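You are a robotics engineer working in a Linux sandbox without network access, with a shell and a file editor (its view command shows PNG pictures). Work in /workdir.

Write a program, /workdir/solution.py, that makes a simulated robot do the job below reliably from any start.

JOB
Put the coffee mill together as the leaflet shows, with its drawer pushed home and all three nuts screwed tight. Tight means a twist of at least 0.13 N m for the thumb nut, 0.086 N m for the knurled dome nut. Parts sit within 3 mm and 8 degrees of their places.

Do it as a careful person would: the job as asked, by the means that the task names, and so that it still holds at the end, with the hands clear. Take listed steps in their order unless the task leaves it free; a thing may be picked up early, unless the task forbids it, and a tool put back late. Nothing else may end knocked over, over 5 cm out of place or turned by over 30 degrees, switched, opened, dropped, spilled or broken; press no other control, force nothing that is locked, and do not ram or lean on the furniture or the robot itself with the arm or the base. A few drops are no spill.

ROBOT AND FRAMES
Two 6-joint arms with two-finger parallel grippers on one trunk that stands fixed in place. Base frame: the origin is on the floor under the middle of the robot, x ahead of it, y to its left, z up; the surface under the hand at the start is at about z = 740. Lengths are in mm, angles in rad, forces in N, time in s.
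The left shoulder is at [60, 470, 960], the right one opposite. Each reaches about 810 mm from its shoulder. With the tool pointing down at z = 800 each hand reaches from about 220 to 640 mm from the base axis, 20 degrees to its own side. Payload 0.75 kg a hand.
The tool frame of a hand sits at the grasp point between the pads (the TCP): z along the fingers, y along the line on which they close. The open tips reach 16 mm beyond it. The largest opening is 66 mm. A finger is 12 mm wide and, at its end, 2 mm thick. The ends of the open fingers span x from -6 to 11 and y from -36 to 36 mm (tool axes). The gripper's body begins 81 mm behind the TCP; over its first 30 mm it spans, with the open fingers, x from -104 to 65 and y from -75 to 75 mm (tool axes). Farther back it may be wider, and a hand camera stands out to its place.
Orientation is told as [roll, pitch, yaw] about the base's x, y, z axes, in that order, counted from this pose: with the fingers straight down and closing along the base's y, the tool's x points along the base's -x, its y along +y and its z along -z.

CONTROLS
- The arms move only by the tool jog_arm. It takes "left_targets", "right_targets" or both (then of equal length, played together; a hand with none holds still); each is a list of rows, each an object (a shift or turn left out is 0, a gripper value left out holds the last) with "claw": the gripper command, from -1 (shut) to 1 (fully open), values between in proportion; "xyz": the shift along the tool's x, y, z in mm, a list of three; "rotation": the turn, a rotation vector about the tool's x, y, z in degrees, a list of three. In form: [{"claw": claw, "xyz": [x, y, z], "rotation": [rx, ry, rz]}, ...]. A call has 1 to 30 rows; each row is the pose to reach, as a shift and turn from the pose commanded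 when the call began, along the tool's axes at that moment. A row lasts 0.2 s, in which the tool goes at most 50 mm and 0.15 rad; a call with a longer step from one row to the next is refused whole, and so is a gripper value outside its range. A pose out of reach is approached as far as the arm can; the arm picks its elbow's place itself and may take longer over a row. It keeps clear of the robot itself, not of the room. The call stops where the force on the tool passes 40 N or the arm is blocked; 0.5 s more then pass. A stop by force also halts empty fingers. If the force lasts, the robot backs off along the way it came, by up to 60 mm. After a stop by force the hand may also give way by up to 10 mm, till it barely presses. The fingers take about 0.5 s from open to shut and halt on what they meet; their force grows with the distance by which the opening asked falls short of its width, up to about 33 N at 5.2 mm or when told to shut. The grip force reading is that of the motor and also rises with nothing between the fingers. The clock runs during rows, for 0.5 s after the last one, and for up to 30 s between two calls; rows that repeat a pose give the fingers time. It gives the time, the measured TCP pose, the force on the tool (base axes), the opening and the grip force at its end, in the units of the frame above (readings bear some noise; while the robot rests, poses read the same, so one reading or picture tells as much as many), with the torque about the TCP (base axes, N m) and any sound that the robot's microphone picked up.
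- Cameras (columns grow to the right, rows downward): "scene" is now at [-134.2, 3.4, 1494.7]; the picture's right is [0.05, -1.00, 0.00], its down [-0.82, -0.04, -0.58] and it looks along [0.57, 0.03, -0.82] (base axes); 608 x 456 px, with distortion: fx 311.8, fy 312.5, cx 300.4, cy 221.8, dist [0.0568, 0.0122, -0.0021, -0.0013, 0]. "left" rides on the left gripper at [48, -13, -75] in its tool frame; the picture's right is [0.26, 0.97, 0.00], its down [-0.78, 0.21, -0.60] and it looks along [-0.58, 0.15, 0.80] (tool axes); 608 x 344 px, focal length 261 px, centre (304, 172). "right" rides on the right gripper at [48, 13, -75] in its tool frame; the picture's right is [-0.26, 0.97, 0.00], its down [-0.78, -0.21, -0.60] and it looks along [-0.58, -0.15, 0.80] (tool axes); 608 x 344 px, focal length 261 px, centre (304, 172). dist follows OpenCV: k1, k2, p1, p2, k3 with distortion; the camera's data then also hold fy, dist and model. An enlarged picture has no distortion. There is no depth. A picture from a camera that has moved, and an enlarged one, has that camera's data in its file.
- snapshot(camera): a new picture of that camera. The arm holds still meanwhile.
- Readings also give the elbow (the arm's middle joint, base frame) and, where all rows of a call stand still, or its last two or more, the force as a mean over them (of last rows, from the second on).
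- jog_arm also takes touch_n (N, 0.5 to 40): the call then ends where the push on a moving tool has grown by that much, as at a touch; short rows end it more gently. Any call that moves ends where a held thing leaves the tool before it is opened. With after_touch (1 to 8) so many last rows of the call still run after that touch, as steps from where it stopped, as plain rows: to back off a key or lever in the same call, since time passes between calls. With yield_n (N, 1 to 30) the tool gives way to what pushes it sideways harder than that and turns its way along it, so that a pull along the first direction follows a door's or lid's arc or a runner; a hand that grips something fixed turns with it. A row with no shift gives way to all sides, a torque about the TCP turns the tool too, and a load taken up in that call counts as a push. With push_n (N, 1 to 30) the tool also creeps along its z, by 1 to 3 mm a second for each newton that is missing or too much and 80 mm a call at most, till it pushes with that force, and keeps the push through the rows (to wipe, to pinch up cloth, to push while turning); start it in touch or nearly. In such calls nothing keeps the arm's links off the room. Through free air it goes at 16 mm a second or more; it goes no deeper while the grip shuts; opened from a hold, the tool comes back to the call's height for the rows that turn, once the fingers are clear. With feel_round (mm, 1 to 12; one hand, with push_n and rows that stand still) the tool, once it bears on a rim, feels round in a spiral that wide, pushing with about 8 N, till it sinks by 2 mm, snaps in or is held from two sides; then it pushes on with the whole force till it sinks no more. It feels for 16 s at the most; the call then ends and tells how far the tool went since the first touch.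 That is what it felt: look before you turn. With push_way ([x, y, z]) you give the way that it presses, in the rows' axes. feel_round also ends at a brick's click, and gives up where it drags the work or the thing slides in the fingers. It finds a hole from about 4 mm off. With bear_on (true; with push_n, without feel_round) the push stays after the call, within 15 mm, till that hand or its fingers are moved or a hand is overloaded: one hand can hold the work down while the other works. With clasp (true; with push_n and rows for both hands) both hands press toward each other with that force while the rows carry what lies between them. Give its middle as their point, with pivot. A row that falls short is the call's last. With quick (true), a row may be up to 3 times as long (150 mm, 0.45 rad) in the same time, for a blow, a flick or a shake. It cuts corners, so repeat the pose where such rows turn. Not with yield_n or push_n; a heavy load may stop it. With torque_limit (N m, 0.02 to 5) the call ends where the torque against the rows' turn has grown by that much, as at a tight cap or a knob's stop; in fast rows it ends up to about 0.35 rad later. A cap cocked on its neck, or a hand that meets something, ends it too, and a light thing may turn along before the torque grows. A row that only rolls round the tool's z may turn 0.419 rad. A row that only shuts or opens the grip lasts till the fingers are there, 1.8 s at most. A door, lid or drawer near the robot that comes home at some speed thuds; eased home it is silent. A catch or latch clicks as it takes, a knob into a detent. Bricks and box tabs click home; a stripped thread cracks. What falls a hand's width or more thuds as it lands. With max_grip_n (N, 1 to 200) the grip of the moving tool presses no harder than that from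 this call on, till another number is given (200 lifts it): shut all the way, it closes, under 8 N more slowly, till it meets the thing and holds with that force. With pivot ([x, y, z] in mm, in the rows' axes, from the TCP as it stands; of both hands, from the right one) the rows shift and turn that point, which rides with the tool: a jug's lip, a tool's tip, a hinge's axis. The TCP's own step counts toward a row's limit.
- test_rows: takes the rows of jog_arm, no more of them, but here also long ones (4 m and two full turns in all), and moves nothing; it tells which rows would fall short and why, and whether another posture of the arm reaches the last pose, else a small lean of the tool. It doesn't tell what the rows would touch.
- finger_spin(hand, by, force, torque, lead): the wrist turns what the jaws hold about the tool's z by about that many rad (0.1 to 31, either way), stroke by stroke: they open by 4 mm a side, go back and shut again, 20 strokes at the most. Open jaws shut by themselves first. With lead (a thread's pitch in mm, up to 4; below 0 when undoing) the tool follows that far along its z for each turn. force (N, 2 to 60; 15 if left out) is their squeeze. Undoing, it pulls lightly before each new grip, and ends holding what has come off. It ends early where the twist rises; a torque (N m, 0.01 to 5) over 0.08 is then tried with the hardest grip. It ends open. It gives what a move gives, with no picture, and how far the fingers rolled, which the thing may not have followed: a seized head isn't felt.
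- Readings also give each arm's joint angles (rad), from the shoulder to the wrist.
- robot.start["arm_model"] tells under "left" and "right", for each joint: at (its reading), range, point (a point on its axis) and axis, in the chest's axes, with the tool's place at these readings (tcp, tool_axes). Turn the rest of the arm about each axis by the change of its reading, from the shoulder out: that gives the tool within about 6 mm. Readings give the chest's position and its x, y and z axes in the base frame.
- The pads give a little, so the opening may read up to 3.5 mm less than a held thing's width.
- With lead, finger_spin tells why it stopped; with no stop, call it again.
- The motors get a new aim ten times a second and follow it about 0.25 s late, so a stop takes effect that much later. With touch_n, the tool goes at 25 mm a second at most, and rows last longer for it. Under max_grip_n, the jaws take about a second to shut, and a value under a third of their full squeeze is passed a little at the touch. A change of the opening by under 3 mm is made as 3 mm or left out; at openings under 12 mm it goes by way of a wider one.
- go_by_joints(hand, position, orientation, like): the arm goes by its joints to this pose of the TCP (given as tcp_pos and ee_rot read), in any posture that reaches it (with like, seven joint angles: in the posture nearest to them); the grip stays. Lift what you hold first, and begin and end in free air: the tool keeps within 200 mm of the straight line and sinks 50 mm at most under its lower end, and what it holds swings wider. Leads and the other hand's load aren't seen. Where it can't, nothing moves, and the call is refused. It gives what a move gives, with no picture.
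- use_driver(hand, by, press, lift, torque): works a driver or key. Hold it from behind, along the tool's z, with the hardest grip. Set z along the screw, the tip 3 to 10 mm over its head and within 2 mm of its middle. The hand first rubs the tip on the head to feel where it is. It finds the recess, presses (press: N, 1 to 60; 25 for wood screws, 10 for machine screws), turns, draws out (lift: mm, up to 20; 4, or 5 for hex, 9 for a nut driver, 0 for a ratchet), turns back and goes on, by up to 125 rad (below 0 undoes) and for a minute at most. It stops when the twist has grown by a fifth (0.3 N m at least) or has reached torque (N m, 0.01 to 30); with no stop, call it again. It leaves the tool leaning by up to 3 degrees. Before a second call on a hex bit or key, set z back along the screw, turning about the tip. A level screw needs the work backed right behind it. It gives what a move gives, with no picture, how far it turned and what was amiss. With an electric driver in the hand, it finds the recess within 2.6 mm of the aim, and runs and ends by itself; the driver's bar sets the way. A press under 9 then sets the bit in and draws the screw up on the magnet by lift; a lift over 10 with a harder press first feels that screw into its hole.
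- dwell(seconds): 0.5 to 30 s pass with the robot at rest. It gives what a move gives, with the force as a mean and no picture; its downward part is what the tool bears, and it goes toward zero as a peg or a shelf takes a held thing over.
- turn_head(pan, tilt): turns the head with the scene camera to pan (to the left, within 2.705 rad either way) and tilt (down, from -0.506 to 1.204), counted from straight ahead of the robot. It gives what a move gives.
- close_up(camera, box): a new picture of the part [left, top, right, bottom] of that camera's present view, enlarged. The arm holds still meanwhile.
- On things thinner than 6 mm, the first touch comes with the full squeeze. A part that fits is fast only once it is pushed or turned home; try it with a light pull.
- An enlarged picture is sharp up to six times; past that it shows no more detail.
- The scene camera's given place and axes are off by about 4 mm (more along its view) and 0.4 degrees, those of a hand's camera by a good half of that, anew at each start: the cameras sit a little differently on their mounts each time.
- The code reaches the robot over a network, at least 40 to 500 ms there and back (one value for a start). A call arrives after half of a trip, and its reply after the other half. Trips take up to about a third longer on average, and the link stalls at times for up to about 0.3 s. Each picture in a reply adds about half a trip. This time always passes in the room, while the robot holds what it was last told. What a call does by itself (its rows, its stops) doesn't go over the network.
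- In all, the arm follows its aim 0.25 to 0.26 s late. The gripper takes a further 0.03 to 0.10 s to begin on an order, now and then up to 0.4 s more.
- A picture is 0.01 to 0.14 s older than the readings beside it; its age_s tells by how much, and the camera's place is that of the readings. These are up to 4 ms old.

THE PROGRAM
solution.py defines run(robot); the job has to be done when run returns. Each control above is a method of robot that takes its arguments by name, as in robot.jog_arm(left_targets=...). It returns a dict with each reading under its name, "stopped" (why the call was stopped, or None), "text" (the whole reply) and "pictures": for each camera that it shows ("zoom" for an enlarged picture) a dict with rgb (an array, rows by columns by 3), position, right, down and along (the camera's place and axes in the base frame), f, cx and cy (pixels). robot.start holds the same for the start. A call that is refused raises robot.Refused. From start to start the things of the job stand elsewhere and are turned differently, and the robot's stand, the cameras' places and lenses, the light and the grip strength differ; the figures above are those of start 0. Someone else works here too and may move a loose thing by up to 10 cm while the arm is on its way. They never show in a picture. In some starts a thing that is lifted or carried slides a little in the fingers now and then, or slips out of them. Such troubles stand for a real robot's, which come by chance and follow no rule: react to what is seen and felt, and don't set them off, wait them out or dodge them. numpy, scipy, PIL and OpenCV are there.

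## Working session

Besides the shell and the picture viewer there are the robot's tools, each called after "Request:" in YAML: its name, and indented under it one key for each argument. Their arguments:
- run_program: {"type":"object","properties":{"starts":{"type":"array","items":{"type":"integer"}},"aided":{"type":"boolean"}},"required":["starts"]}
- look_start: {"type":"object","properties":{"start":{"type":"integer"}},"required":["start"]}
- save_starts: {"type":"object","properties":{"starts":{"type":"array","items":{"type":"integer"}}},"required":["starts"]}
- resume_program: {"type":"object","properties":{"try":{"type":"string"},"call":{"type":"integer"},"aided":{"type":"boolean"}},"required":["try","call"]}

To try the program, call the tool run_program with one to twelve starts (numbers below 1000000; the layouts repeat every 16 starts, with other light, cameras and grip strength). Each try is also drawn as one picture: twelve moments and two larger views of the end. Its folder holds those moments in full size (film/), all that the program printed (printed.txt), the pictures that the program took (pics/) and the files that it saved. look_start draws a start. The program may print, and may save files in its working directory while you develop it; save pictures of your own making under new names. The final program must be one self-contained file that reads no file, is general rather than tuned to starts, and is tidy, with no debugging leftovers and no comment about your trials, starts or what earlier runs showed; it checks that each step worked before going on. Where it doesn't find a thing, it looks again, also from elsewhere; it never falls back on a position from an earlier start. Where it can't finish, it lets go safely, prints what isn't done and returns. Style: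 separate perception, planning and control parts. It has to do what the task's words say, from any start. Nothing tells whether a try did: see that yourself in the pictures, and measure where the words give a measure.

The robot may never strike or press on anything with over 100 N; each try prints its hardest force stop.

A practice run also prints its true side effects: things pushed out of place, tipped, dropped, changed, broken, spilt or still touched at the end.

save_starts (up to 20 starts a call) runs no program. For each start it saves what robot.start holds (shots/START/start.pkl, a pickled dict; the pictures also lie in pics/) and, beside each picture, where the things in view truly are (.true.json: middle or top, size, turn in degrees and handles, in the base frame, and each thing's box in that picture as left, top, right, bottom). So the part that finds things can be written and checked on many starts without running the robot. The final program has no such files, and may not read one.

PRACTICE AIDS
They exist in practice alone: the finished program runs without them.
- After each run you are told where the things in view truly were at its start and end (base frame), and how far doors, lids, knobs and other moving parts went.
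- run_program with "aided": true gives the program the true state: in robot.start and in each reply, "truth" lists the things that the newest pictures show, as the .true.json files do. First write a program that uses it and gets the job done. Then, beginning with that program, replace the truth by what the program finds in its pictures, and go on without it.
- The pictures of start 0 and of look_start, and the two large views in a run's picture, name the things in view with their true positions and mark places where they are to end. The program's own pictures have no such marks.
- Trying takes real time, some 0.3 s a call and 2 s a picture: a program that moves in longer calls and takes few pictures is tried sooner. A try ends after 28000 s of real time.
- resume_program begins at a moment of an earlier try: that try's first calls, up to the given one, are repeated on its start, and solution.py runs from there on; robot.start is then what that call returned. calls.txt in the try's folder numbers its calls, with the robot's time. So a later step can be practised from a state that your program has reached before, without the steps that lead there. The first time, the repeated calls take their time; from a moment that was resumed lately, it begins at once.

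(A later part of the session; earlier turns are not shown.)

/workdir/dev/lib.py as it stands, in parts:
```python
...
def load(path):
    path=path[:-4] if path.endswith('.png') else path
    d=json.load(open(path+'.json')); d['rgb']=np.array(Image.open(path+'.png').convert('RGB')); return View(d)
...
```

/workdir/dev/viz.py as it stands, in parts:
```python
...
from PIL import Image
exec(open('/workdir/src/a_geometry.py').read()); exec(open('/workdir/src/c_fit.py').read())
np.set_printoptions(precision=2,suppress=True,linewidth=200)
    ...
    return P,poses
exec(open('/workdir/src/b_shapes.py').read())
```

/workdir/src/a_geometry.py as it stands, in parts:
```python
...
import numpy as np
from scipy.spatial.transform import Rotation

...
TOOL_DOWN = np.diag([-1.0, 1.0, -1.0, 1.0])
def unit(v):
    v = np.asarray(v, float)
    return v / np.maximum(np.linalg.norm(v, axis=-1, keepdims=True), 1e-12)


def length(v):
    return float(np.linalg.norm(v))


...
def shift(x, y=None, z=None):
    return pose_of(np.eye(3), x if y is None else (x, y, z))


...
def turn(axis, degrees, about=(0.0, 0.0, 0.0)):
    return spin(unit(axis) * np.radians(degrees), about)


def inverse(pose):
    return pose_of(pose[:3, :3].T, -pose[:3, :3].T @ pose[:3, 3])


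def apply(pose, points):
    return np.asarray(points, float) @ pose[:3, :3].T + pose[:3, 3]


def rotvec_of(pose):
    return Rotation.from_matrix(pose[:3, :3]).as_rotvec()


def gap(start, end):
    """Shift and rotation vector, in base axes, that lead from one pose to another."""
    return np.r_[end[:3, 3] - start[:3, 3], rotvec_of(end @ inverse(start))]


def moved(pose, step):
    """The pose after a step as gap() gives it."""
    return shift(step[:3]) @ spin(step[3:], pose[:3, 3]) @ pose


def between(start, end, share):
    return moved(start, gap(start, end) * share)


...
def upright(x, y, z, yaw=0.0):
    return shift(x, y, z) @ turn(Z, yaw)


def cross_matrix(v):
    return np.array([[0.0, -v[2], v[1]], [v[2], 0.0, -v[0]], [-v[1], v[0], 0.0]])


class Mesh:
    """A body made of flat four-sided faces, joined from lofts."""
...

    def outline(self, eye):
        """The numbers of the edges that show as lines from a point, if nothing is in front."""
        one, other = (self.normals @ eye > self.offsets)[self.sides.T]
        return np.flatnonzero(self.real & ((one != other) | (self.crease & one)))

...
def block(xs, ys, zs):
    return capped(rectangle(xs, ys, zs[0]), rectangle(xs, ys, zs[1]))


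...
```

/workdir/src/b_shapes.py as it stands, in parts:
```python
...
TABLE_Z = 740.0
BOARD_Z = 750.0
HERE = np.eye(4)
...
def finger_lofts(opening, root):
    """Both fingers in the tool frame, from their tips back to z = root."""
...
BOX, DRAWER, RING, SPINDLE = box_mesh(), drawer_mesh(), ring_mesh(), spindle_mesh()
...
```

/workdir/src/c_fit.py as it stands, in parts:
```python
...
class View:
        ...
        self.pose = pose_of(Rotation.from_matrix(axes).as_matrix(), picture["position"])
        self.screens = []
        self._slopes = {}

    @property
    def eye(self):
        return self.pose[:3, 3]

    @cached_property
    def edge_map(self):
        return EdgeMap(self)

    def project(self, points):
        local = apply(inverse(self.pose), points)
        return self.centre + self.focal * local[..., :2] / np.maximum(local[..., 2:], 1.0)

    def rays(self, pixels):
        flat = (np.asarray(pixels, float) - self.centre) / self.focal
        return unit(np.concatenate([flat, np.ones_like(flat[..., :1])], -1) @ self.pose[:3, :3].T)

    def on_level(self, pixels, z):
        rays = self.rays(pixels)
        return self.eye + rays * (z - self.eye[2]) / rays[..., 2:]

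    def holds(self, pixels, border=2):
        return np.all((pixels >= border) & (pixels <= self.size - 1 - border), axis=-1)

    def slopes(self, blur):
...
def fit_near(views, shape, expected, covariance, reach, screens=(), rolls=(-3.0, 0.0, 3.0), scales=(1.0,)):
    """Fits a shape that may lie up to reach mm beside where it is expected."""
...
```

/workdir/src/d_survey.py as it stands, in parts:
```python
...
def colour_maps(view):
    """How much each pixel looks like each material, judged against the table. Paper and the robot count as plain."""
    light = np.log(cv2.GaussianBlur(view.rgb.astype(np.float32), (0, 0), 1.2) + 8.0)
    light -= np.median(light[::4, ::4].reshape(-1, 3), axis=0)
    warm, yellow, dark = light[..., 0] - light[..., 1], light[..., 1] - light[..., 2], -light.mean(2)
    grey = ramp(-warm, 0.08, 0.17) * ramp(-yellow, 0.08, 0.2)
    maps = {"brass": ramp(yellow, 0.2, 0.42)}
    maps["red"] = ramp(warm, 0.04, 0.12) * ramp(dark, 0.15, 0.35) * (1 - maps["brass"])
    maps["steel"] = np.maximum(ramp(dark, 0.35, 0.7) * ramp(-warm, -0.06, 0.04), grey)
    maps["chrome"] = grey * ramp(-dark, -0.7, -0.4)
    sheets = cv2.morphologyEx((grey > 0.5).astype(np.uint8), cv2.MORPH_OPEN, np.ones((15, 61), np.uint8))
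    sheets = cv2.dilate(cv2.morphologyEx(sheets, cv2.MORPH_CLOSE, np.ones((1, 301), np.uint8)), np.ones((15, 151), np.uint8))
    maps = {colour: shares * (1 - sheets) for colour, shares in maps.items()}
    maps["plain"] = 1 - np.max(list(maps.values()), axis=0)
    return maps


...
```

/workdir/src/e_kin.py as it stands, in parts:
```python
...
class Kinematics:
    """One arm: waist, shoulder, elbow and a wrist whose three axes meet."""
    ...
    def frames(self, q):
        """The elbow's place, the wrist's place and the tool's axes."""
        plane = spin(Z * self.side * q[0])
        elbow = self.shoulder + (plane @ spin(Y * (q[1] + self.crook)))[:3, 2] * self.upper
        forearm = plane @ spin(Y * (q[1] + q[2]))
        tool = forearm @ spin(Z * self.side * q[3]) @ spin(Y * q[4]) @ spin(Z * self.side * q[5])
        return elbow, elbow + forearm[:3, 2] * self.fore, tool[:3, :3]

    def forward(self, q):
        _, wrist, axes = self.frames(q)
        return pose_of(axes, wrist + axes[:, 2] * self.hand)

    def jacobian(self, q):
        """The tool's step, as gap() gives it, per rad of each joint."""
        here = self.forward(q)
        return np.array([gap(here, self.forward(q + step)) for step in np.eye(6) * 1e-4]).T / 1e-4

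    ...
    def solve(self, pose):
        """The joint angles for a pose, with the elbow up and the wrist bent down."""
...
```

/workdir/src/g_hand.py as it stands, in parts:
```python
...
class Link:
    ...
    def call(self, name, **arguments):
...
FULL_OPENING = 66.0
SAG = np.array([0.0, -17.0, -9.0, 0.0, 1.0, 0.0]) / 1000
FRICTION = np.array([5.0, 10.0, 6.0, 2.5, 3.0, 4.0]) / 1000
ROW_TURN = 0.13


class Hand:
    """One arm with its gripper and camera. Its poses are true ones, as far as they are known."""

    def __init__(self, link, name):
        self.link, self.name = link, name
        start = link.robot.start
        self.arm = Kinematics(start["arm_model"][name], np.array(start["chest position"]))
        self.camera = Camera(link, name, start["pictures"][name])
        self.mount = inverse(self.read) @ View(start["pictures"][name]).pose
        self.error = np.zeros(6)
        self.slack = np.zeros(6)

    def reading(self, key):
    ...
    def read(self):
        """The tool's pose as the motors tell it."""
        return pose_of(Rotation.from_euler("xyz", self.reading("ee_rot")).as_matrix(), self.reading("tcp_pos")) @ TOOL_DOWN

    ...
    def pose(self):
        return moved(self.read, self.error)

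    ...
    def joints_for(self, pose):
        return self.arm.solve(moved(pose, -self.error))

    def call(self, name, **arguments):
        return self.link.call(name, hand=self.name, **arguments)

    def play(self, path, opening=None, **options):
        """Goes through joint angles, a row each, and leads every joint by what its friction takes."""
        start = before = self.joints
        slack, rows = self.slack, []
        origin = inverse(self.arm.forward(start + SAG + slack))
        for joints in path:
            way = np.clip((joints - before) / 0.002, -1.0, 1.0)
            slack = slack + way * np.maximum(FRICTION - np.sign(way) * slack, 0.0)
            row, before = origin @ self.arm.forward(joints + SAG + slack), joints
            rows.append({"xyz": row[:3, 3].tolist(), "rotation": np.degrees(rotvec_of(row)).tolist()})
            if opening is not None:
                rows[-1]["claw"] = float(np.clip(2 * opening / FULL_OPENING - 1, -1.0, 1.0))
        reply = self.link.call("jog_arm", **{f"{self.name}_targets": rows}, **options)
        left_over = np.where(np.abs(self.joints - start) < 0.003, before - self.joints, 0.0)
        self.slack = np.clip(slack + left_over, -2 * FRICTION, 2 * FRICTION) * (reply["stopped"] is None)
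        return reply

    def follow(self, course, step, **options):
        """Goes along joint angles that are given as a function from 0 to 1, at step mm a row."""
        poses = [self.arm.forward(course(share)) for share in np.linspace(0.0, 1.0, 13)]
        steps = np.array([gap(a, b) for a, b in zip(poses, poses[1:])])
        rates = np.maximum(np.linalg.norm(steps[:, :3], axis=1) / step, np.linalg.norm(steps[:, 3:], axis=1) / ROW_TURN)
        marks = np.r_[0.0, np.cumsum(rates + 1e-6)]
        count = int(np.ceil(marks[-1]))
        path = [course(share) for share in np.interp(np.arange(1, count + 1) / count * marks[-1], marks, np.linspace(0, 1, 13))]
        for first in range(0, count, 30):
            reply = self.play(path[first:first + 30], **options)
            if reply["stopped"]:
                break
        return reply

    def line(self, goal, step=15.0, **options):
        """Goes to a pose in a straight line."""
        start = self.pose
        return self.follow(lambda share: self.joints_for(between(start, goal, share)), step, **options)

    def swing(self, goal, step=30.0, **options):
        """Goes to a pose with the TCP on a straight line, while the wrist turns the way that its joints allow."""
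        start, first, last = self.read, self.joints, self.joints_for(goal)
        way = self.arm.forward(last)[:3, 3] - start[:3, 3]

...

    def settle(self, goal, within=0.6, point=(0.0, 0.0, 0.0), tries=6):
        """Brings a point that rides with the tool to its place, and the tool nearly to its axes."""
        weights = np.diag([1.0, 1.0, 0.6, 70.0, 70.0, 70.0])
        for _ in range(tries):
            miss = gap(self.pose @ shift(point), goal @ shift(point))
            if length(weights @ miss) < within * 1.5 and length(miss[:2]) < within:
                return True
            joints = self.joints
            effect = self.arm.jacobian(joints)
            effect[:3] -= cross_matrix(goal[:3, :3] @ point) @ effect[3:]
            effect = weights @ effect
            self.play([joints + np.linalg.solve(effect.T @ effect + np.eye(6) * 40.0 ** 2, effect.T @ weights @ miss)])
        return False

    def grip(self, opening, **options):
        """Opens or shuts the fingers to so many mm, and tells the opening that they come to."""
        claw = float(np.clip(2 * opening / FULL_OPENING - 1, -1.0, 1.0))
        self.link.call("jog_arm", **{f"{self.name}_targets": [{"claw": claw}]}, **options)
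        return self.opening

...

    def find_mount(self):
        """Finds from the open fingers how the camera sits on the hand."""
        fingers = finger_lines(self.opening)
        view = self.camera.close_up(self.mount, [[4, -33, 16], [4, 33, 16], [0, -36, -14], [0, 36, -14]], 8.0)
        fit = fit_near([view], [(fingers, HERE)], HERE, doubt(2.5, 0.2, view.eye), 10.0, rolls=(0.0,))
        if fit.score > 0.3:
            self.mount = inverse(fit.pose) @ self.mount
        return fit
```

Request:
run_program:
  starts: [0,2,6,8]
  aided: true

```text
start 0: the program crashed; ended at 43 s after 18 calls; force stops 0; side effects: none; picture: runs/009_start0/film.png
truly, at the start (base frame, mm): coffee mill box middle [440.0, 120.0, 791.0], turned -164.0 degrees; mill drawer middle [534.0, 431.0, 768.0], turned 68.0 degrees; ring burr middle [410.0, 258.0, 759.0], turned 86.0 degrees; burr spindle middle [613.0, 280.0, 804.0], turned -93.0 degrees; mill hopper middle [613.0, -136.0, 776.0], turned 80.0 degrees; mill crank middle [460.0, -106.0, 768.0], turned -90.0 degrees; thumb nut middle [428.0, -28.0, 758.0], turned -35.0 degrees; thumb nut middle [525.0, -39.0, 758.0], turned -108.0 degrees; knurled dome nut middle [492.0, -208.0, 760.0], turned 148.0 degrees; hopper board middle [545.0, -105.0, 745.0], turned -90.0 degrees
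truly, at the end (base frame, mm): coffee mill box middle [440.0, 120.0, 791.0], turned -164.0 degrees; mill drawer middle [534.0, 431.0, 768.0], turned 68.0 degrees; ring burr middle [410.0, 258.0, 759.0], turned 86.0 degrees; burr spindle middle [613.0, 280.0, 804.0], turned -93.0 degrees; mill hopper middle [613.0, -136.0, 776.0], turned 80.0 degrees; mill crank middle [460.0, -106.0, 768.0], turned -90.0 degrees; thumb nut middle [428.0, -28.0, 758.0], turned -35.0 degrees; thumb nut middle [525.0, -39.0, 758.0], turned -108.0 degrees; knurled dome nut middle [492.0, -208.0, 760.0], turned 148.0 degrees; hopper board middle [545.0, -105.0, 745.0], turned -90.0 degrees; burr board middle [545.0, 328.0, 752.0], turned -93.0 degrees
left 0.62 [0.81 0.21 1.69 0.13 0.98 1.26] [-0.85 -2.42 -0.28  0.83 -2.17 -2.89]
left 0.66 [ 0.54  0.63  1.11  0.25  1.29 -2.7 ] [ 0.6  -0.75 -1.58  0.96 -1.78 -2.7 ]
left 0.62 [ 0.99  0.07  1.52 -0.08  1.48  0.78] [ 0.77  2.43  0.88  0.25 -2.04 -2.8 ]
left 0.6 [ 1.26  0.18  1.72 -0.43  1.18  1.56] [-0.23 -4.16  3.24  0.81 -1.57 -3.11]
left 0.57 [-0.    0.07  2.24  0.94  1.11 -1.21] [-4.19  1.43 -2.55  1.85 -1.29 -2.98]
left 0.58 [ 1.28  0.52  1.47 -0.95  1.18 -2.51] [-3.75 -4.16  4.95  0.83 -1.58 -3.51]
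Traceback (most recent call last):
  File "/workdir/src/g_hand.py", line 19, in call
    reply = getattr(self.robot, name)(**arguments)
Refused: row 1 steps farther than a row can; nothing moved

The above exception was the direct cause of the following exception:

Traceback (most recent call last):
  File "solution.py", line 16, in run
    h.swing(shift(0,0,1)@T); n+=1
    ~~~~~~~^^^^^^^^^^^^^^^^
  File "/workdir/src/g_hand.py", line 116, in swing
    return self.follow(course, step, **options)
           ~~~~~~~~~~~^^^^^^^^^^^^^^^^^^^^^^^^^
  File "/workdir/src/g_hand.py", line 97, in follow
    reply = self.play(path[first:first + 30], **options)
  File "/workdir/src/g_hand.py", line 83, in play
    reply = self.link.call("jog_arm", **{f"{self.name}_targets": rows}, **options)
  File "/workdir/src/g_hand.py", line 21, in call
    raise Trouble(f"{name} was refused: {refusal}") from refusal
<run_path>.Trouble: jog_arm was refused: row 1 steps farther than a row can; nothing moved

start 2: the program crashed; ended at 38 s after 18 calls; force stops 0; side effects: none; picture: runs/009_start2/film.png
truly, at the start (base frame, mm): coffee mill box middle [460.0, 105.0, 791.0], turned 0.0 degrees; mill drawer middle [437.0, 384.0, 769.0], turned 115.0 degrees; ring burr middle [507.0, 274.0, 762.0], turned 12.0 degrees; burr spindle middle [614.0, 284.0, 804.0], turned -94.0 degrees; mill hopper middle [605.0, -105.0, 776.0], turned -90.0 degrees; mill crank middle [383.0, -143.0, 758.0], turned 39.0 degrees; thumb nut middle [468.0, -72.0, 758.0], turned 45.0 degrees; thumb nut middle [520.0, -105.0, 758.0], turned 90.0 degrees; knurled dome nut middle [436.0, -226.0, 750.0], turned 101.0 degrees; hopper board middle [545.0, -105.0, 745.0], turned -90.0 degrees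; burr board middle [548.0, 334.0, 752.0], turned -94.0 degrees
truly, at the end (base frame, mm): coffee mill box middle [460.0, 105.0, 791.0], turned 0.0 degrees; mill drawer middle [437.0, 384.0, 769.0], turned 115.0 degrees; ring burr middle [507.0, 274.0, 762.0], turned 12.0 degrees; burr spindle middle [614.0, 284.0, 804.0], turned -94.0 degrees; mill hopper middle [605.0, -105.0, 776.0], turned -90.0 degrees; mill crank middle [383.0, -143.0, 758.0], turned 39.0 degrees; thumb nut middle [468.0, -72.0, 758.0], turned 45.0 degrees; thumb nut middle [520.0, -105.0, 758.0], turned 90.0 degrees; knurled dome nut middle [436.0, -226.0, 750.0], turned 101.0 degrees; hopper board middle [545.0, -105.0, 745.0], turned -90.0 degrees; burr board middle [548.0, 334.0, 752.0], turned -94.0 degrees
left 0.69 [0.8  0.29 1.57 0.13 1.02 1.26] [ 0.49 -3.74  0.51 -0.6  -1.5  -2.2 ]
left 0.71 [ 0.55  0.74  0.91  0.24  1.37 -2.67] [ 0.29 -1.98 -1.05 -0.21 -1.4  -2.24]
left 0.64 [ 0.97  0.15  1.42 -0.08  1.51  0.77] [-0.43 -3.54  0.33 -0.49 -0.86 -2.24]
left 0.66 [ 1.23  0.25  1.62 -0.42  1.2   1.52] [-1.19 -6.17  0.12 -0.02 -0.88 -2.38]
left 0.55 [ 0.05  0.12  2.17  0.96  1.09 -1.17] [-1.75 -0.85 -2.65  0.46 -2.72 -1.08]
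left 0.65 [ 1.25  0.59  1.35 -0.94  1.19 -2.57] [-1.82 -6.32  0.52  1.35 -0.33 -2.3 ]
Traceback (most recent call last):
  File "/workdir/src/g_hand.py", line 19, in call
    reply = getattr(self.robot, name)(**arguments)
Refused: row 1 steps farther than a row can; nothing moved

The above exception was the direct cause of the following exception:

Traceback (most recent call last):
  File "solution.py", line 16, in run
    h.swing(shift(0,0,1)@T); n+=1
    ~~~~~~~^^^^^^^^^^^^^^^^
  File "/workdir/src/g_hand.py", line 116, in swing
    return self.follow(course, step, **options)
           ~~~~~~~~~~~^^^^^^^^^^^^^^^^^^^^^^^^^
  File "/workdir/src/g_hand.py", line 97, in follow
    reply = self.play(path[first:first + 30], **options)
  File "/workdir/src/g_hand.py", line 83, in play
    reply = self.link.call("jog_arm", **{f"{self.name}_targets": rows}, **options)
  File "/workdir/src/g_hand.py", line 21, in call
    raise Trouble(f"{name} was refused: {refusal}") from refusal
<run_path>.Trouble: jog_arm was refused: row 1 steps farther than a row can; nothing moved

start 6: the program ran to its end; ended at 128 s after 64 calls; force stops 0; side effects: none; picture: runs/009_start6/film.png
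truly, at the start (base frame, mm): coffee mill box middle [520.0, 8.0, 791.0], turned -92.0 degrees; mill drawer middle [459.0, 285.0, 769.0], turned -27.0 degrees; ring burr middle [562.0, 181.0, 762.0], turned 32.0 degrees; burr spindle middle [626.0, 194.0, 804.0], turned -86.0 degrees; mill hopper middle [613.0, -192.0, 776.0], turned 100.0 degrees; mill crank middle [472.0, -266.0, 768.0], turned 86.0 degrees; thumb nut middle [521.0, -129.0, 758.0], turned 50.0 degrees; thumb nut middle [476.0, -138.0, 758.0], turned -129.0 degrees; knurled dome nut middle [401.0, -288.0, 750.0], turned 174.0 degrees; hopper board middle [545.0, -205.0, 745.0], turned -90.0 degrees; burr board middle [554.0, 235.0, 752.0], turned -86.0 degrees
truly, at the end (base frame, mm): coffee mill box middle [520.0, 8.0, 791.0], turned -92.0 degrees; mill drawer middle [459.0, 285.0, 769.0], turned -27.0 degrees; ring burr middle [562.0, 181.0, 762.0], turned 32.0 degrees; burr spindle middle [626.0, 194.0, 804.0], turned -86.0 degrees; mill hopper middle [613.0, -192.0, 776.0], turned 100.0 degrees; mill crank middle [472.0, -266.0, 768.0], turned 86.0 degrees; thumb nut middle [521.0, -129.0, 758.0], turned 50.0 degrees; thumb nut middle [476.0, -138.0, 758.0], turned -129.0 degrees; knurled dome nut middle [401.0, -288.0, 750.0], turned 174.0 degrees
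left 0.71 [0.83 0.7  0.88 0.12 1.29 1.29] [-0.39 -0.81  0.28 -1.27  0.47  1.16]
left 0.7 [ 0.97  0.62  0.68 -0.08  1.77  0.7 ] [-0.42 -0.22  0.26 -0.72  0.23  1.13]
left 0.7 [ 1.31  0.2   2.01 -1.02  0.63  2.18] [-1.82  2.3  -3.06 -1.24  0.75  0.58]
left 0.71 [ 1.18  0.61  1.05 -0.39  1.36  1.33] [-1.64  0.83 -1.01 -1.3   0.37  0.89]
left 0.58 [ 0.27  0.36  1.8   0.96  1.05 -0.96] [ 2.6   2.11  1.53 -0.2   0.89  1.84]
left 0.71 [0.82 0.88 0.7  0.04 1.42 0.73] [ 1.34 -0.71  0.43 -0.66  0.45  1.44]
left 0.7 [0.81 0.5  1.26 0.09 1.1  0.56] [-0.69  0.06  0.13 -0.74  0.52  1.24]
left 0.65 [ 0.67  0.45  1.    0.01  1.55 -0.61] [-1.68 -1.26  1.18 -0.73 -0.48  1.34]
left 0.68 [ 0.8   0.5   1.22 -0.09  1.2  -0.24] [ 0.82  0.35 -0.05 -1.13 -0.04  1.37]
left 0.6 [ 0.75  0.38  1.16 -0.17  1.34 -0.94] [-3.48 -0.97 -0.19 -1.04 -0.69  1.34]
left 0.71 [ 0.58  0.53  1.36  0.36  0.68 -2.39] [ 0.51 -0.04  1.26 -1.24  0.4   1.5 ]
left 0.63 [ 0.25  0.46  1.4   0.8   1.44 -0.36] [ 1.4   0.09  1.22 -0.1   0.83  1.82]
left 0.65 [ 0.57  0.4   1.54  0.4   0.89 -0.67] [ 1.14  0.97  0.7  -0.59  0.27  1.58]
left 0.78 [0.84 0.65 0.95 0.07 1.05 2.29] [ 0.81 -0.44 -0.49 -1.03  0.85  1.3 ]
right 0.59 [ 0.83  0.33  1.61 -0.03  0.78  0.17] [ 0.57  2.74 -1.42 -5.1  -3.47  5.17]
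right 0.61 [ 1.37  0.85  0.76 -0.74  1.33  2.54] [ 0.89  5.6  10.1  -3.7  -5.03  2.63]
right 0.66 [0.56 0.62 1.15 0.62 1.24 0.33] [ -5.6    1.32 -10.89  -4.3   -3.35   4.79]
right 0.65 [ 1.05  0.26  1.76 -0.36  0.62  1.26] [ 1.36  4.08  0.25 -4.4  -4.75  5.63]
right 0.66 [ 0.95  0.77  0.78 -0.15  1.46  0.65] [ 4.81  2.22  1.74 -4.62 -3.18  3.45]
right 0.62 [0.71 0.68 1.06 0.28 1.19 0.25] [-0.38  1.61 -6.79 -4.72 -3.18  4.6 ]
right 0.6 [ 0.69  0.36  1.4   0.18  1.13 -0.18] [-0.04 -0.41 -4.92 -5.46 -3.15  4.42]
right 0.59 [ 0.52  0.17  1.7   0.41  0.97 -0.59] [-3.13  0.07 -6.78 -5.27 -2.7   5.09]
right 0.64 [0.83 0.36 1.16 0.13 1.4  0.59] [ 4.56  1.84 -2.21 -5.33 -3.63  2.95]
right 0.65 [ 0.91  0.38  1.3  -0.49  0.97 -1.57] [ 2.25  7.34  2.44 -6.18 -3.89  3.1 ]
right 0.6 [ 0.52  0.76  1.08  0.62  0.89 -2.69] [ -7.11   5.52 -10.04  -5.2   -3.78   4.6 ]
right 0.7 [ 1.02  0.75  1.1  -0.69  0.8  -2.67] [ 0.24  8.33  3.39 -5.31 -4.84  4.35]
right 0.64 [ 1.19  0.51  1.14 -0.34  1.22  1.64] [ 4.6   1.35  5.42 -3.48 -4.5   3.65]
right 0.57 [ 0.92  0.23  1.47 -0.38  1.14 -0.52] [ 3.15  3.33  4.42 -5.69 -3.79  3.72]

start 8: the program crashed; ended at 27 s after 16 calls; force stops 0; side effects: none; picture: runs/009_start8/film.png
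truly, at the start (base frame, mm): coffee mill box middle [459.0, 16.0, 791.0], turned -114.0 degrees; mill drawer middle [536.0, 329.0, 769.0], turned -148.0 degrees; ring burr middle [570.0, 181.0, 762.0], turned -36.0 degrees; burr spindle middle [636.0, 201.0, 804.0], turned -84.0 degrees; mill hopper middle [644.0, -262.0, 776.0], turned 2.0 degrees; mill crank middle [408.0, -277.0, 765.0], turned 59.0 degrees; thumb nut middle [475.0, -126.0, 758.0], turned -129.0 degrees; thumb nut middle [521.0, -141.0, 758.0], turned -173.0 degrees; knurled dome nut middle [496.0, -332.0, 750.0], turned 156.0 degrees; hopper board middle [545.0, -205.0, 745.0], turned -90.0 degrees
truly, at the end (base frame, mm): coffee mill box middle [459.0, 16.0, 791.0], turned -114.0 degrees; mill drawer middle [536.0, 329.0, 769.0], turned -148.0 degrees; ring burr middle [570.0, 181.0, 762.0], turned -36.0 degrees; burr spindle middle [636.0, 201.0, 804.0], turned -84.0 degrees; mill hopper middle [644.0, -262.0, 776.0], turned 2.0 degrees; mill crank middle [408.0, -277.0, 765.0], turned 59.0 degrees; thumb nut middle [475.0, -126.0, 758.0], turned -129.0 degrees; thumb nut middle [521.0, -141.0, 758.0], turned -173.0 degrees; knurled dome nut middle [496.0, -332.0, 750.0], turned 156.0 degrees; hopper board middle [545.0, -205.0, 745.0], turned -90.0 degrees; burr board middle [562.0, 238.0, 752.0], turned -84.0 degrees
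left 0.69 [0.9  0.5  1.23 0.13 1.14 1.27] [-0.87 -1.61 -3.58  1.74 -2.74 -0.72]
left 0.65 [ 1.05  0.38  1.08 -0.08  1.61  0.73] [ 2.28 -1.34  0.08  1.77 -3.04  0.36]
left 0.65 [ 1.28  0.44  1.33 -0.4   1.27  1.41] [ 0.75 -5.71  0.64  0.74 -3.58 -0.97]
left 0.64 [ 0.27  0.25  1.97  0.97  1.06 -1.05] [-9.77 -1.08 -7.42  3.16 -0.38 -1.94]
left 0.66 [ 1.3   0.81  0.96 -0.89  1.25 -2.75] [-2.97 -9.15  5.62  0.36 -3.33 -1.21]
Traceback (most recent call last):
  File "/workdir/src/g_hand.py", line 19, in call
    reply = getattr(self.robot, name)(**arguments)
Refused: row 1 steps farther than a row can; nothing moved

The above exception was the direct cause of the following exception:

Traceback (most recent call last):
  File "solution.py", line 16, in run
    h.swing(shift(0,0,1)@T); n+=1
    ~~~~~~~^^^^^^^^^^^^^^^^
  File "/workdir/src/g_hand.py", line 116, in swing
    return self.follow(course, step, **options)
           ~~~~~~~~~~~^^^^^^^^^^^^^^^^^^^^^^^^^
  File "/workdir/src/g_hand.py", line 97, in follow
    reply = self.play(path[first:first + 30], **options)
  File "/workdir/src/g_hand.py", line 83, in play
    reply = self.link.call("jog_arm", **{f"{self.name}_targets": rows}, **options)
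  File "/workdir/src/g_hand.py", line 21, in call
    raise Trouble(f"{name} was refused: {refusal}") from refusal
<run_path>.Trouble: jog_arm was refused: row 1 steps farther than a row can; nothing moved
```

```bash
cd /workdir && cat > dev/an6.py <<'E'
exec(open('/workdir/dev/lib.py').read())
st=pickle.load(open('shots/6/start.pkl','rb'))
B,out=pickle.load(open('runs/009_start6/err.pkl','rb'))
S=np.r_[1,1,1,57.3,57.3,57.3]
for h in ('left','right'):
    K=Kinematics(st['arm_model'][h],np.array(st['chest position']))
    D=[o for o in out if o[0]==h]
    y=np.concatenate([gap(o[1],o[2]) for o in D])
    def J(o): return K.jacobian(K.solve(o[1]))
    def tool(o): R=o[1][:3,:3]; return np.block([[R,0*R],[0*R,R]])
    def sagJ(o):
        q=K.solve(o[1]); e,w,R=K.frames(q); j=J(o); t=o[1][:3,3]
        r=unit((w-K.shoulder)*[1,1,0])
        return np.stack([j[:,1]*((w-K.shoulder)@r)/1e3,j[:,2]*((w-e)@r)/1e3,j[:,4]*(R[:,2]@r)],1)
    models={'world':lambda o:np.eye(6),'joints':J,'joints+shift':lambda o:np.c_[J(o),np.eye(6)[:,:3]],'joints+toolshift':lambda o:np.c_[J(o),tool(o)[:,:3]],
      'j+w+t':lambda o:np.c_[J(o),np.eye(6),tool(o)],'j+shift+sag':lambda o:np.c_[J(o),np.eye(6)[:,:3],sagJ(o)],'j+shift+slack':lambda o:np.c_[J(o),np.eye(6)[:,:3],J(o)*np.sign(o[5])]}
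    W=np.tile(S*[1,1,1,2,2,2],len(D))
    for n,m in models.items():
        A=np.concatenate([m(o) for o in D]); x=np.linalg.lstsq(A*W[:,None],y*W,rcond=1e-6)[0]; r=(y-A@x).reshape(-1,6)*S
        print(h,n,'rms',r.std(0),'\n     ',np.round(x*np.where(abs(x)<.2,1000,1),1))
    print('fit sigma',np.mean([np.sqrt(np.diag(o[4]))*S for o in D],0))
E
python3 dev/an6.py
```

```text
left world rms [1.58 1.04 1.13 0.38 0.46 0.32] 
      [-108.3  162.3  156.2  -15.     6.    23.1]
left joints rms [1.18 0.6  0.67 0.19 0.32 0.15] 
      [ -3.4  -6.4  11.4  12.5 -13.3  19.3]
left joints+shift rms [1.13 0.54 0.72 0.17 0.3  0.16] 
      [ -0.5  -6.    8.   11.8 -11.8  22.3   0.6   1.4  -0.9]
left joints+toolshift rms [1.18 0.53 0.64 0.19 0.32 0.15] 
      [  -3.1   -5.7   11.2   12.5  -13.3   19.5 -156.3    0.3   -0.4]
left j+w+t rms [0.96 0.62 0.55 0.17 0.23 0.23] 
      [  -8.9   -6.8    7.9   19.9   -9.3   17.9   -1.4   -1.7   -2.5    8.1  -13.1  -21.  -146.     0.6   -1.2   -0.1    2.7  -17.9]
left j+shift+sag rms [1.13 0.54 0.72 0.17 0.3  0.15] 
      [ -0.3 -10.    8.3  11.7 -12.2  22.5   0.9   1.4  -1.1   5.5   3.9  -0.5]
left j+shift+slack rms [0.94 0.61 0.7  0.17 0.31 0.16] 
      [ -0.1  -5.5   8.7  11.8 -13.6  22.5   0.7   1.7  -0.5  -0.9   0.2   0.2   0.7   1.3  -0.1]
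fit sigma [0.44 0.55 0.56 0.32 0.26 0.23]
right world rms [3.51 2.55 5.96 0.73 0.69 0.88] 
      [  0.4   3.2  -1.1 -85.7 -66.4  72.5]
right joints rms [1.74 1.62 1.26 0.32 0.28 0.41] 
      [ 28.4  20.1 -28.8 -91.9  25.8 -38. ]
right joints+shift rms [0.78 1.2  0.97 0.33 0.31 0.22] 
      [ 22.3   3.7   8.1 -91.   11.8 -42.8   1.8   7.    3.6]
right joints+toolshift rms [1.15 1.73 1.1  0.34 0.29 0.35] 
      [ 28.6  14.3 -22.1 -92.9  22.7 -37.3  -1.1   0.8   1.4]
right j+w+t rms [0.87 0.92 0.76 0.3  0.19 0.23] 
      [ 24.5   3.7  13.9 -88.3  11.2 -24.7   3.7   6.9   5.1   4.6  -9.8 -10.3  -0.6   5.9  -0.5   0.4   6.4 -24.7]
right j+shift+sag rms [0.8  1.18 0.94 0.34 0.31 0.22] 
      [ 22.4  -0.6  24.6 -91.   12.4 -42.7   1.9   7.1   3.1   7.1 -56.7   0.1]
right j+shift+slack rms [0.76 1.14 0.69 0.33 0.31 0.23] 
      [ 22.2   4.8   8.  -90.4  10.5 -43.    1.6   6.8   4.3  -0.7   0.6   2.2  -0.3   2.4   0.9]
fit sigma [0.47 0.46 0.58 0.28 0.26 0.22]
```

```bash
cd /workdir
python3 - <<'E'
p='/workdir/src/d_survey.py'; s=open(p).read()
s=s.replace("np.ones((15, 61), np.uint8))","np.ones((31, 61), np.uint8))")
open(p,'w').write(s)
p='/workdir/src/a_geometry.py'; s=open(p).read()
s=s.replace('''    def outline(self, eye):''','''    @cached_property
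    def skin(self):
        """Points all over the surface, some 4 mm apart."""
        points = []
        for a, b, c, d in self.faces:
            u = np.linspace(0, 1, 2 + int(max(length(b - a), length(c - d)) / 4))[:, None, None]
            v = np.linspace(0, 1, 2 + int(max(length(d - a), length(c - b)) / 4))[:, None]
            points.append(((a + (b - a) * u) * (1 - v) + (d + (c - d) * u) * v).reshape(-1, 3))
        points = np.concatenate(points)
        return points[np.unique(np.round(points / 2.5), axis=0, return_index=True)[1]]

    def outline(self, eye):''')
s=s.replace("from scipy.spatial.transform","from scipy.spatial import ConvexHull\nfrom scipy.spatial.transform")
open(p,'w').write(s)
p='/workdir/src/b_shapes.py'; s=open(p).read()
s+='''BOX_FRONT = Mesh(block((-25, 25), (-60.4, -60.3), (54.2, 66)), block((-29.2, 29.2), (-60.2, -60.1), (9.5, 42.5)))
'''
open(p,'w').write(s)
E
cat > src/f_plan.py <<'E'

# =============================================================================
# Planning: room for the hand, grips and ways.
# =============================================================================


class Solid:
    """Convex pieces that move together, to measure their distance from other things."""

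    def __init__(self, *pieces):
        self.pieces = [np.reshape(piece, (-1, 3)) for piece in pieces]
        self.corners = np.concatenate(self.pieces)
        self.planes = [np.unique(ConvexHull(piece).equations.round(3), axis=0).astype(np.float32) for piece in self.pieces]

    def distance(self, points, limit):
        """The distance to the nearest of the points, negative inside, and limit at the most."""
        for piece, planes in zip(self.pieces, self.planes):
            near = points[np.all((points > piece.min(0) - limit) & (points < piece.max(0) + limit), axis=1)]
            if len(near):
                limit = min(limit, float((near @ planes[:, :3].T + planes[:, 3]).max(1).min()))
        return limit


def hand_solid(opening, *loads):
    """The gripper in the tool frame, with the boxes round what it carries: pairs of a mesh and its pose."""
    finger = finger_lofts(opening, -72.0)[0]
    carried = [apply(pose, block(*zip(mesh.corners.min(0), mesh.corners.max(0)))) for mesh, pose in loads]
    return Solid(finger, finger * [1, -1, 1], block((-104, 65), (-75, 75), (-200, -81)),
                 block((-30, 65), (-45, 45), (-81, -68)), *carried)


ROBOT_PLATE = Mesh(block((150, 182), (-320, 320), (800, 835)))


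class Room:
    """Bodies on the table that a hand has to keep clear of."""

    def __init__(self, bodies, boards=()):
        self.boards = boards
        self.points = np.concatenate([ROBOT_PLATE.skin, *(apply(pose, mesh.skin) for mesh, pose in bodies)])

    def floor(self, points, border=0.0):
        """The height of the table or board under each point."""
        heights = np.full(len(points), TABLE_Z)
        for mesh, pose in self.boards:
            over = np.all(np.abs(apply(inverse(pose), points)[:, :2]) < mesh.corners.max(0)[:2] + border, axis=1)
            heights[over] = BOARD_Z
        return heights

    def headroom(self, solid, pose):
        corners = apply(pose, solid.corners)
        return float((corners[:, 2] - self.floor(corners, 3.0)).min())

    def clearance(self, solid, pose, limit=20.0):
        corners = apply(pose, solid.corners)
        near = np.all((self.points > corners.min(0) - limit) & (self.points < corners.max(0) + limit), axis=1)
        return solid.distance(apply(inverse(pose), self.points[near]).astype(np.float32), limit)


def strain(arm, pose):
    """How awkward a pose is for an arm: 0 for an easy one, infinite where it is out of reach."""
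    stretch, joints = arm.stretch(pose), arm.solve(pose)
    if stretch > 597 or not 0.3 < joints[4] < 2.1 or abs(joints[3]) > 1.7 or abs(joints[5]) > 2.9:
        return np.inf
    return (max(stretch - 555, 0) / 20) ** 2 + (max(0.7 - joints[4], 0) / 0.25) ** 2 + (max(abs(joints[5]) - 2.5, 0) / 0.4) ** 2


class Grip:
    """The tool's pose in a part's frame, the width that it holds and the opening to come with."""

    def __init__(self, point, tips, azimuth, lean, width, opening, cost=0.0, middle=2.5):
        """The pads meet the part at point and reach down to the height tips. A lean lowers the camera's side."""
        angle = np.radians(lean)
        beyond = (point[2] - tips - 5 * abs(np.sin(angle))) / np.cos(angle)
        self.pose = shift(point) @ turn(Z, azimuth) @ turn(Y, -lean) @ TOOL_DOWN @ shift(-middle, 0.0, beyond - 16.0)
        self.lean, self.width, self.opening, self.cost = lean, width, opening, cost + (lean / 25) ** 2


LEANS = range(-30, 51, 5)
GRIPS = {
    "box": [Grip(apply(turn(Z, side), (0, 46.5, 82.5)), 76.5, side + flip, lean, 47, 63, side % 180 == 0)
            for side in range(0, 360, 90) for flip in (0, 180) for lean in LEANS],
    "drawer": [Grip((0, -17, 22), 12, 90, lean, 56, 66) for lean in LEANS],
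    "ring": [Grip((0, 0, 19.5), 13.5, azimuth, lean, 44, 62) for azimuth in range(30, 360, 60) for lean in LEANS],
    "spindle": [Grip((0, 0, 70), 70 - 9 * np.cos(np.radians(lean)) - 5 * np.sin(np.radians(lean)), azimuth, lean, 10, 44,
                     ((lean - 45) / 10) ** 2 - (lean / 25) ** 2) for azimuth in range(0, 360, 15) for lean in range(30, 66, 5)],
    "hopper": [Grip((0, 0, 46.5), 37, side + off, lean, 22, 42, (off / 15) ** 2)
               for side in (90, 270) for off in (-30, -15, 0, 15, 30) for lean in LEANS],
    "crank": [Grip((0, 0, 7), 2, side + off, lean, 20, 44, (off / 15) ** 2 + side / 90)
              for side in (0, 180) for off in (-30, -15, 0, 15, 30) for lean in LEANS],
    "thumb nut": [Grip((0, 0, 10), 4, azimuth, lean, 20, 42, middle=0.0) for azimuth in range(0, 360, 15) for lean in LEANS],
    "dome nut": [Grip((0, 0, 8), 2.5, azimuth, lean, 22, 44, middle=0.0) for azimuth in range(0, 360, 15) for lean in LEANS]}
STAND_OFF = 65.0


def backed(pose, distance):
    return pose @ shift(0.0, 0.0, -distance)


def raised(pose, height):
    return shift(0.0, 0.0, height) @ pose


def crowding(room, grip, tool):
    """How narrow it is for the open hand on its way to a grip: 0 in the open, infinite where it would hit."""
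    solid = hand_solid(grip.opening)
    gap_left = min(room.clearance(solid, backed(tool, distance), 15.0) for distance in (0.0, 20.0, STAND_OFF))
    return np.inf if gap_left < 2.5 or room.headroom(solid, tool) < -4.0 else ((15.0 - gap_left) / 6) ** 2


def arc(first, last, lift):
    """Joint angles from 0 to 1 along a way that the shoulder raises by lift rad in between."""
    def course(share):
        rise = lift * min(1.0, share / 0.2, (1 - share) / 0.2)
        ahead = np.clip((share - 0.15) / 0.7, 0.0, 1.0) if lift else share
        return first + (last - first) * ahead + rise * np.array([0.0, -1.0, 0.0, 0.0, 0.6, 0.0])

    return course


def plan_way(arm, room, solid, first, last):
    """The lowest arc between two postures that is nowhere nearer to things than at its ends, or than 25 mm."""
    def gaps(course):
        poses = [arm.forward(course(share)) for share in np.linspace(0.0, 1.0, 25)]
        return np.array([min(room.clearance(solid, pose, 25.0), room.headroom(solid, pose)) for pose in poses])

    best = None
    for lift in (0.0, 0.06, 0.12, 0.2, 0.3, 0.4):
        course = arc(first, last, lift)
        along = gaps(course)
        wanted = np.minimum(np.minimum(along[0] + np.arange(25) * 3.0, along[-1] + np.arange(25)[::-1] * 3.0), 25.0)
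        short = (wanted - along).max()
        if best is None or short < best[0]:
            best = short, course
        if short < 2.0:
            break
    return best[1]
E
python3 - <<'E'
p='/workdir/src/g_hand.py'; s=open(p).read()
s=s.replace('''        self.error = np.zeros(6)
        self.slack = np.zeros(6)
''','''        self.slack, self.offsets, self.travel = np.zeros(6), np.zeros(6), 0.0
        at_tool = self.arm.jacobian(self.joints)[:3] / 6.0
        self.doubt = np.linalg.inv(np.diag(OFFSET_SPREAD ** -2) + at_tool.T @ at_tool)
''')
s=s.replace("return moved(self.read, self.error)","return self.arm.forward(self.joints + self.offsets)")
s=s.replace("return self.arm.solve(moved(pose, -self.error))","return self.arm.solve(pose) - self.offsets")
s=s.replace("ROW_TURN = 0.13","OFFSET_SPREAD = np.array([25.0, 20.0, 25.0, 60.0, 50.0, 50.0]) / 1000\nOFFSET_DRIFT = np.array([2.0, 2.5, 3.0, 6.0, 6.0, 6.0]) / 1000\nROW_TURN = 0.12")
a=s.index("    def play("); b=s.index("    def settle(")
s=s[:a]+'''    def play(self, path, opening=None, **options):
        """Goes through joint angles, a row each, and leads every joint by what its friction takes."""
        start = before = self.joints
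        slack, poses = self.slack, [HERE]
        origin = inverse(self.arm.forward(start + SAG + slack))
        for joints in path:
            way = np.clip((joints - before) / 0.002, -1.0, 1.0)
            slack = slack + way * np.maximum(FRICTION - np.sign(way) * slack, 0.0)
            last, pose, before = poses[-1], origin @ self.arm.forward(joints + SAG + slack), joints
            step = gap(last, pose)
            count = 1 + int(max(length(step[:3]) / 48.0, length(step[3:]) / 0.145))
            poses += [between(last, pose, (k + 1) / count) for k in range(count)]
        claw = {} if opening is None else {"claw": claw_for(opening)}
        rows = [{"xyz": pose[:3, 3].tolist(), "rotation": np.degrees(rotvec_of(pose)).tolist(), **claw} for pose in poses[1:31]]
        reply = self.link.call("jog_arm", **{f"{self.name}_targets": rows}, **options)
        left_over = np.where(np.abs(self.joints - start) < 0.003, before - self.joints, 0.0)
        self.slack = np.clip(slack + left_over, -2 * FRICTION, 2 * FRICTION) * (reply["stopped"] is None)
        self.travel += 0.05 + length(self.joints - start)
        return reply

    def follow(self, course, step, **options):
        """Goes along joint angles that are given as a function from 0 to 1, at step mm a row."""
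        shares = np.linspace(0.0, 1.0, 21)
        poses = [self.arm.forward(course(share)) for share in shares]
        steps = np.array([gap(a, b) for a, b in zip(poses, poses[1:])])
        rates = np.maximum(np.linalg.norm(steps[:, :3], axis=1) / step, np.linalg.norm(steps[:, 3:], axis=1) / ROW_TURN)
        marks = np.r_[0.0, np.cumsum(rates + 1e-6)]
        count = int(np.ceil(marks[-1]))
        path = [course(share) for share in np.interp(np.arange(1, count + 1) / count * marks[-1], marks, shares)]
        for part in np.array_split(path, 1 + count // 27):
            reply = self.play(part, **options)
            if reply["stopped"]:
                break
        return reply

    def line(self, goal, step=15.0, **options):
        """Goes to a pose in a straight line."""
        start = self.pose
        return self.follow(lambda share: self.joints_for(between(start, goal, share)), step, **options)

    def travel_to(self, goal, room, loads=(), opening=None):
        """Goes to a pose over whatever is in the way."""
        solid = hand_solid(max(self.opening, opening or 0.0), *loads)
        course = plan_way(self.arm, room, solid, self.joints + self.offsets, self.arm.solve(goal))
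        return self.follow(lambda share: course(share) - self.offsets, 25.0 if loads else 35.0, opening=opening)

'''+s[b:]
s=s.replace('''        claw = float(np.clip(2 * opening / FULL_OPENING - 1, -1.0, 1.0))
        self.link.call("jog_arm", **{f"{self.name}_targets": [{"claw": claw}]}, **options)''','''        self.link.call("jog_arm", **{f"{self.name}_targets": [{"claw": claw_for(opening)}]}, **options)''')
s=s.replace('''class Hand:''','''def claw_for(opening):
    return float(np.clip(2 * opening / FULL_OPENING - 1, -1.0, 1.0))


class Hand:''')
s=s.replace("            joints = self.joints\n            effect = self.arm.jacobian(joints)","            joints = self.joints\n            effect = self.arm.jacobian(joints + self.offsets)")
s=s.replace('''    def find_mount(self):''','''    def locate(self, view, shape, expected, own_doubt, reach, screens=(), least=0.35):
        """Fits a resting thing in a view of this hand, and learns from it how far the joints' readings are off."""
        self.doubt = self.doubt + np.diag(OFFSET_DRIFT ** 2) * min(self.travel, 1.0)
        self.travel, before = 0.0, self.pose
        effect = -self.arm.jacobian(self.joints + self.offsets)
        effect[:3] -= cross_matrix(expected[:3, 3] - before[:3, 3]) @ effect[3:]
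        spread = effect @ self.doubt @ effect.T + own_doubt
        roll = np.degrees(np.sqrt(np.trace(spread[3:, 3:]) / 3))
        rolls = np.arange(-2, 3) * 3.0 if roll > 2 else (-2.0, 0.0, 2.0) if roll > 0.8 else (0.0,)
        fit = fit_near([view], shape, expected, spread, reach, screens, rolls, (0.95, 1.0, 1.05) if reach > 12 else (1.0,))
        if fit.score >= least:
            gain = self.doubt @ effect.T @ np.linalg.inv(spread)
            self.offsets = self.offsets + gain @ gap(expected, fit.pose)
            self.doubt = self.doubt - gain @ (spread - fit.covariance) @ gain.T
            change = self.pose @ inverse(before)
            fit.pose, view.pose = change @ fit.pose, change @ view.pose
            view.screens = [(mesh, change @ pose) for mesh, pose in view.screens]
        return fit

    def find_mount(self):''')
open(p,'w').write(s)
E
cat > dev/plantest.py <<'E'
exec(open('/workdir/dev/lib.py').read())
st=pickle.load(open('shots/6/start.pkl','rb'))
K={h:Kinematics(st['arm_model'][h],np.array(st['chest position'])) for h in('left','right')}
for x,y in ((585,14),(600,0),(525,71),(440,120),(500,-48)):
  row=[]
  for yaw in range(0,180,15):
    B=upright(x,y,740,yaw); room=Room([(BOX,B)]); c=[]
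    for h in K:
        for g in GRIPS['box']:
            T=B@g.pose; s=g.cost+strain(K[h],T)+0.3*strain(K[h],backed(T,65))
            if s<np.inf: c.append((s,h,g))
    c.sort(key=lambda a:a[0]); g=c[0][2]
    row.append('%s%d:%.1f(%.1f)'%(c[0][1][0],g.lean,c[0][0],room.clearance(hand_solid(63),B@g.pose)))
  print(x,y,' '.join(row))
E
time python3 dev/plantest.py
```

```text
585 14 l45:3.7(0.8) l40:2.6(1.0) l35:2.4(1.2) l35:3.0(1.2) l35:2.6(1.4) l35:2.4(1.4) l40:2.9(1.0) r40:3.5(1.0) l35:3.4(1.1) l35:4.0(1.1) r40:3.5(1.0) l35:3.4(1.5)
600 0 l50:5.4(0.8) l45:3.7(0.8) l40:3.6(1.0) l40:4.4(1.0) l40:3.9(1.0) l40:3.6(1.0) l50:4.4(-0.1) r40:3.6(1.0) r40:3.9(1.0) r40:4.4(1.0) r40:3.6(1.0) r45:3.7(0.8)
525 71 l-10:0.2(2.0) l-10:0.2(2.0) l15:0.4(1.8) l15:0.5(1.8) l15:0.4(1.6) l15:0.4(1.6) l-10:0.2(2.1) l-10:0.2(2.1) l-10:0.4(2.1) l-5:1.1(1.8) l-10:0.7(2.0) l-10:0.3(2.0)
440 120 l0:0.0(1.8) l0:0.0(1.8) l0:0.0(1.8) l0:0.0(1.8) l0:0.0(1.8) l0:0.0(1.8) l0:0.0(1.8) l0:0.0(1.8) l0:0.0(1.8) l0:0.0(1.8) l0:0.0(1.8) l0:0.0(1.8)
500 -48 r-10:0.2(2.1) r-10:0.2(2.1) r-10:0.4(2.1) r0:0.9(1.8) r-10:0.3(2.0) r-10:0.2(2.0) r-10:0.2(2.0) r15:0.4(1.8) r15:0.4(1.8) r15:0.5(1.6) r15:0.4(1.6) r-10:0.3(2.1)
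real	0m1.919s
user	0m2.009s
sys	0m0.064s
```

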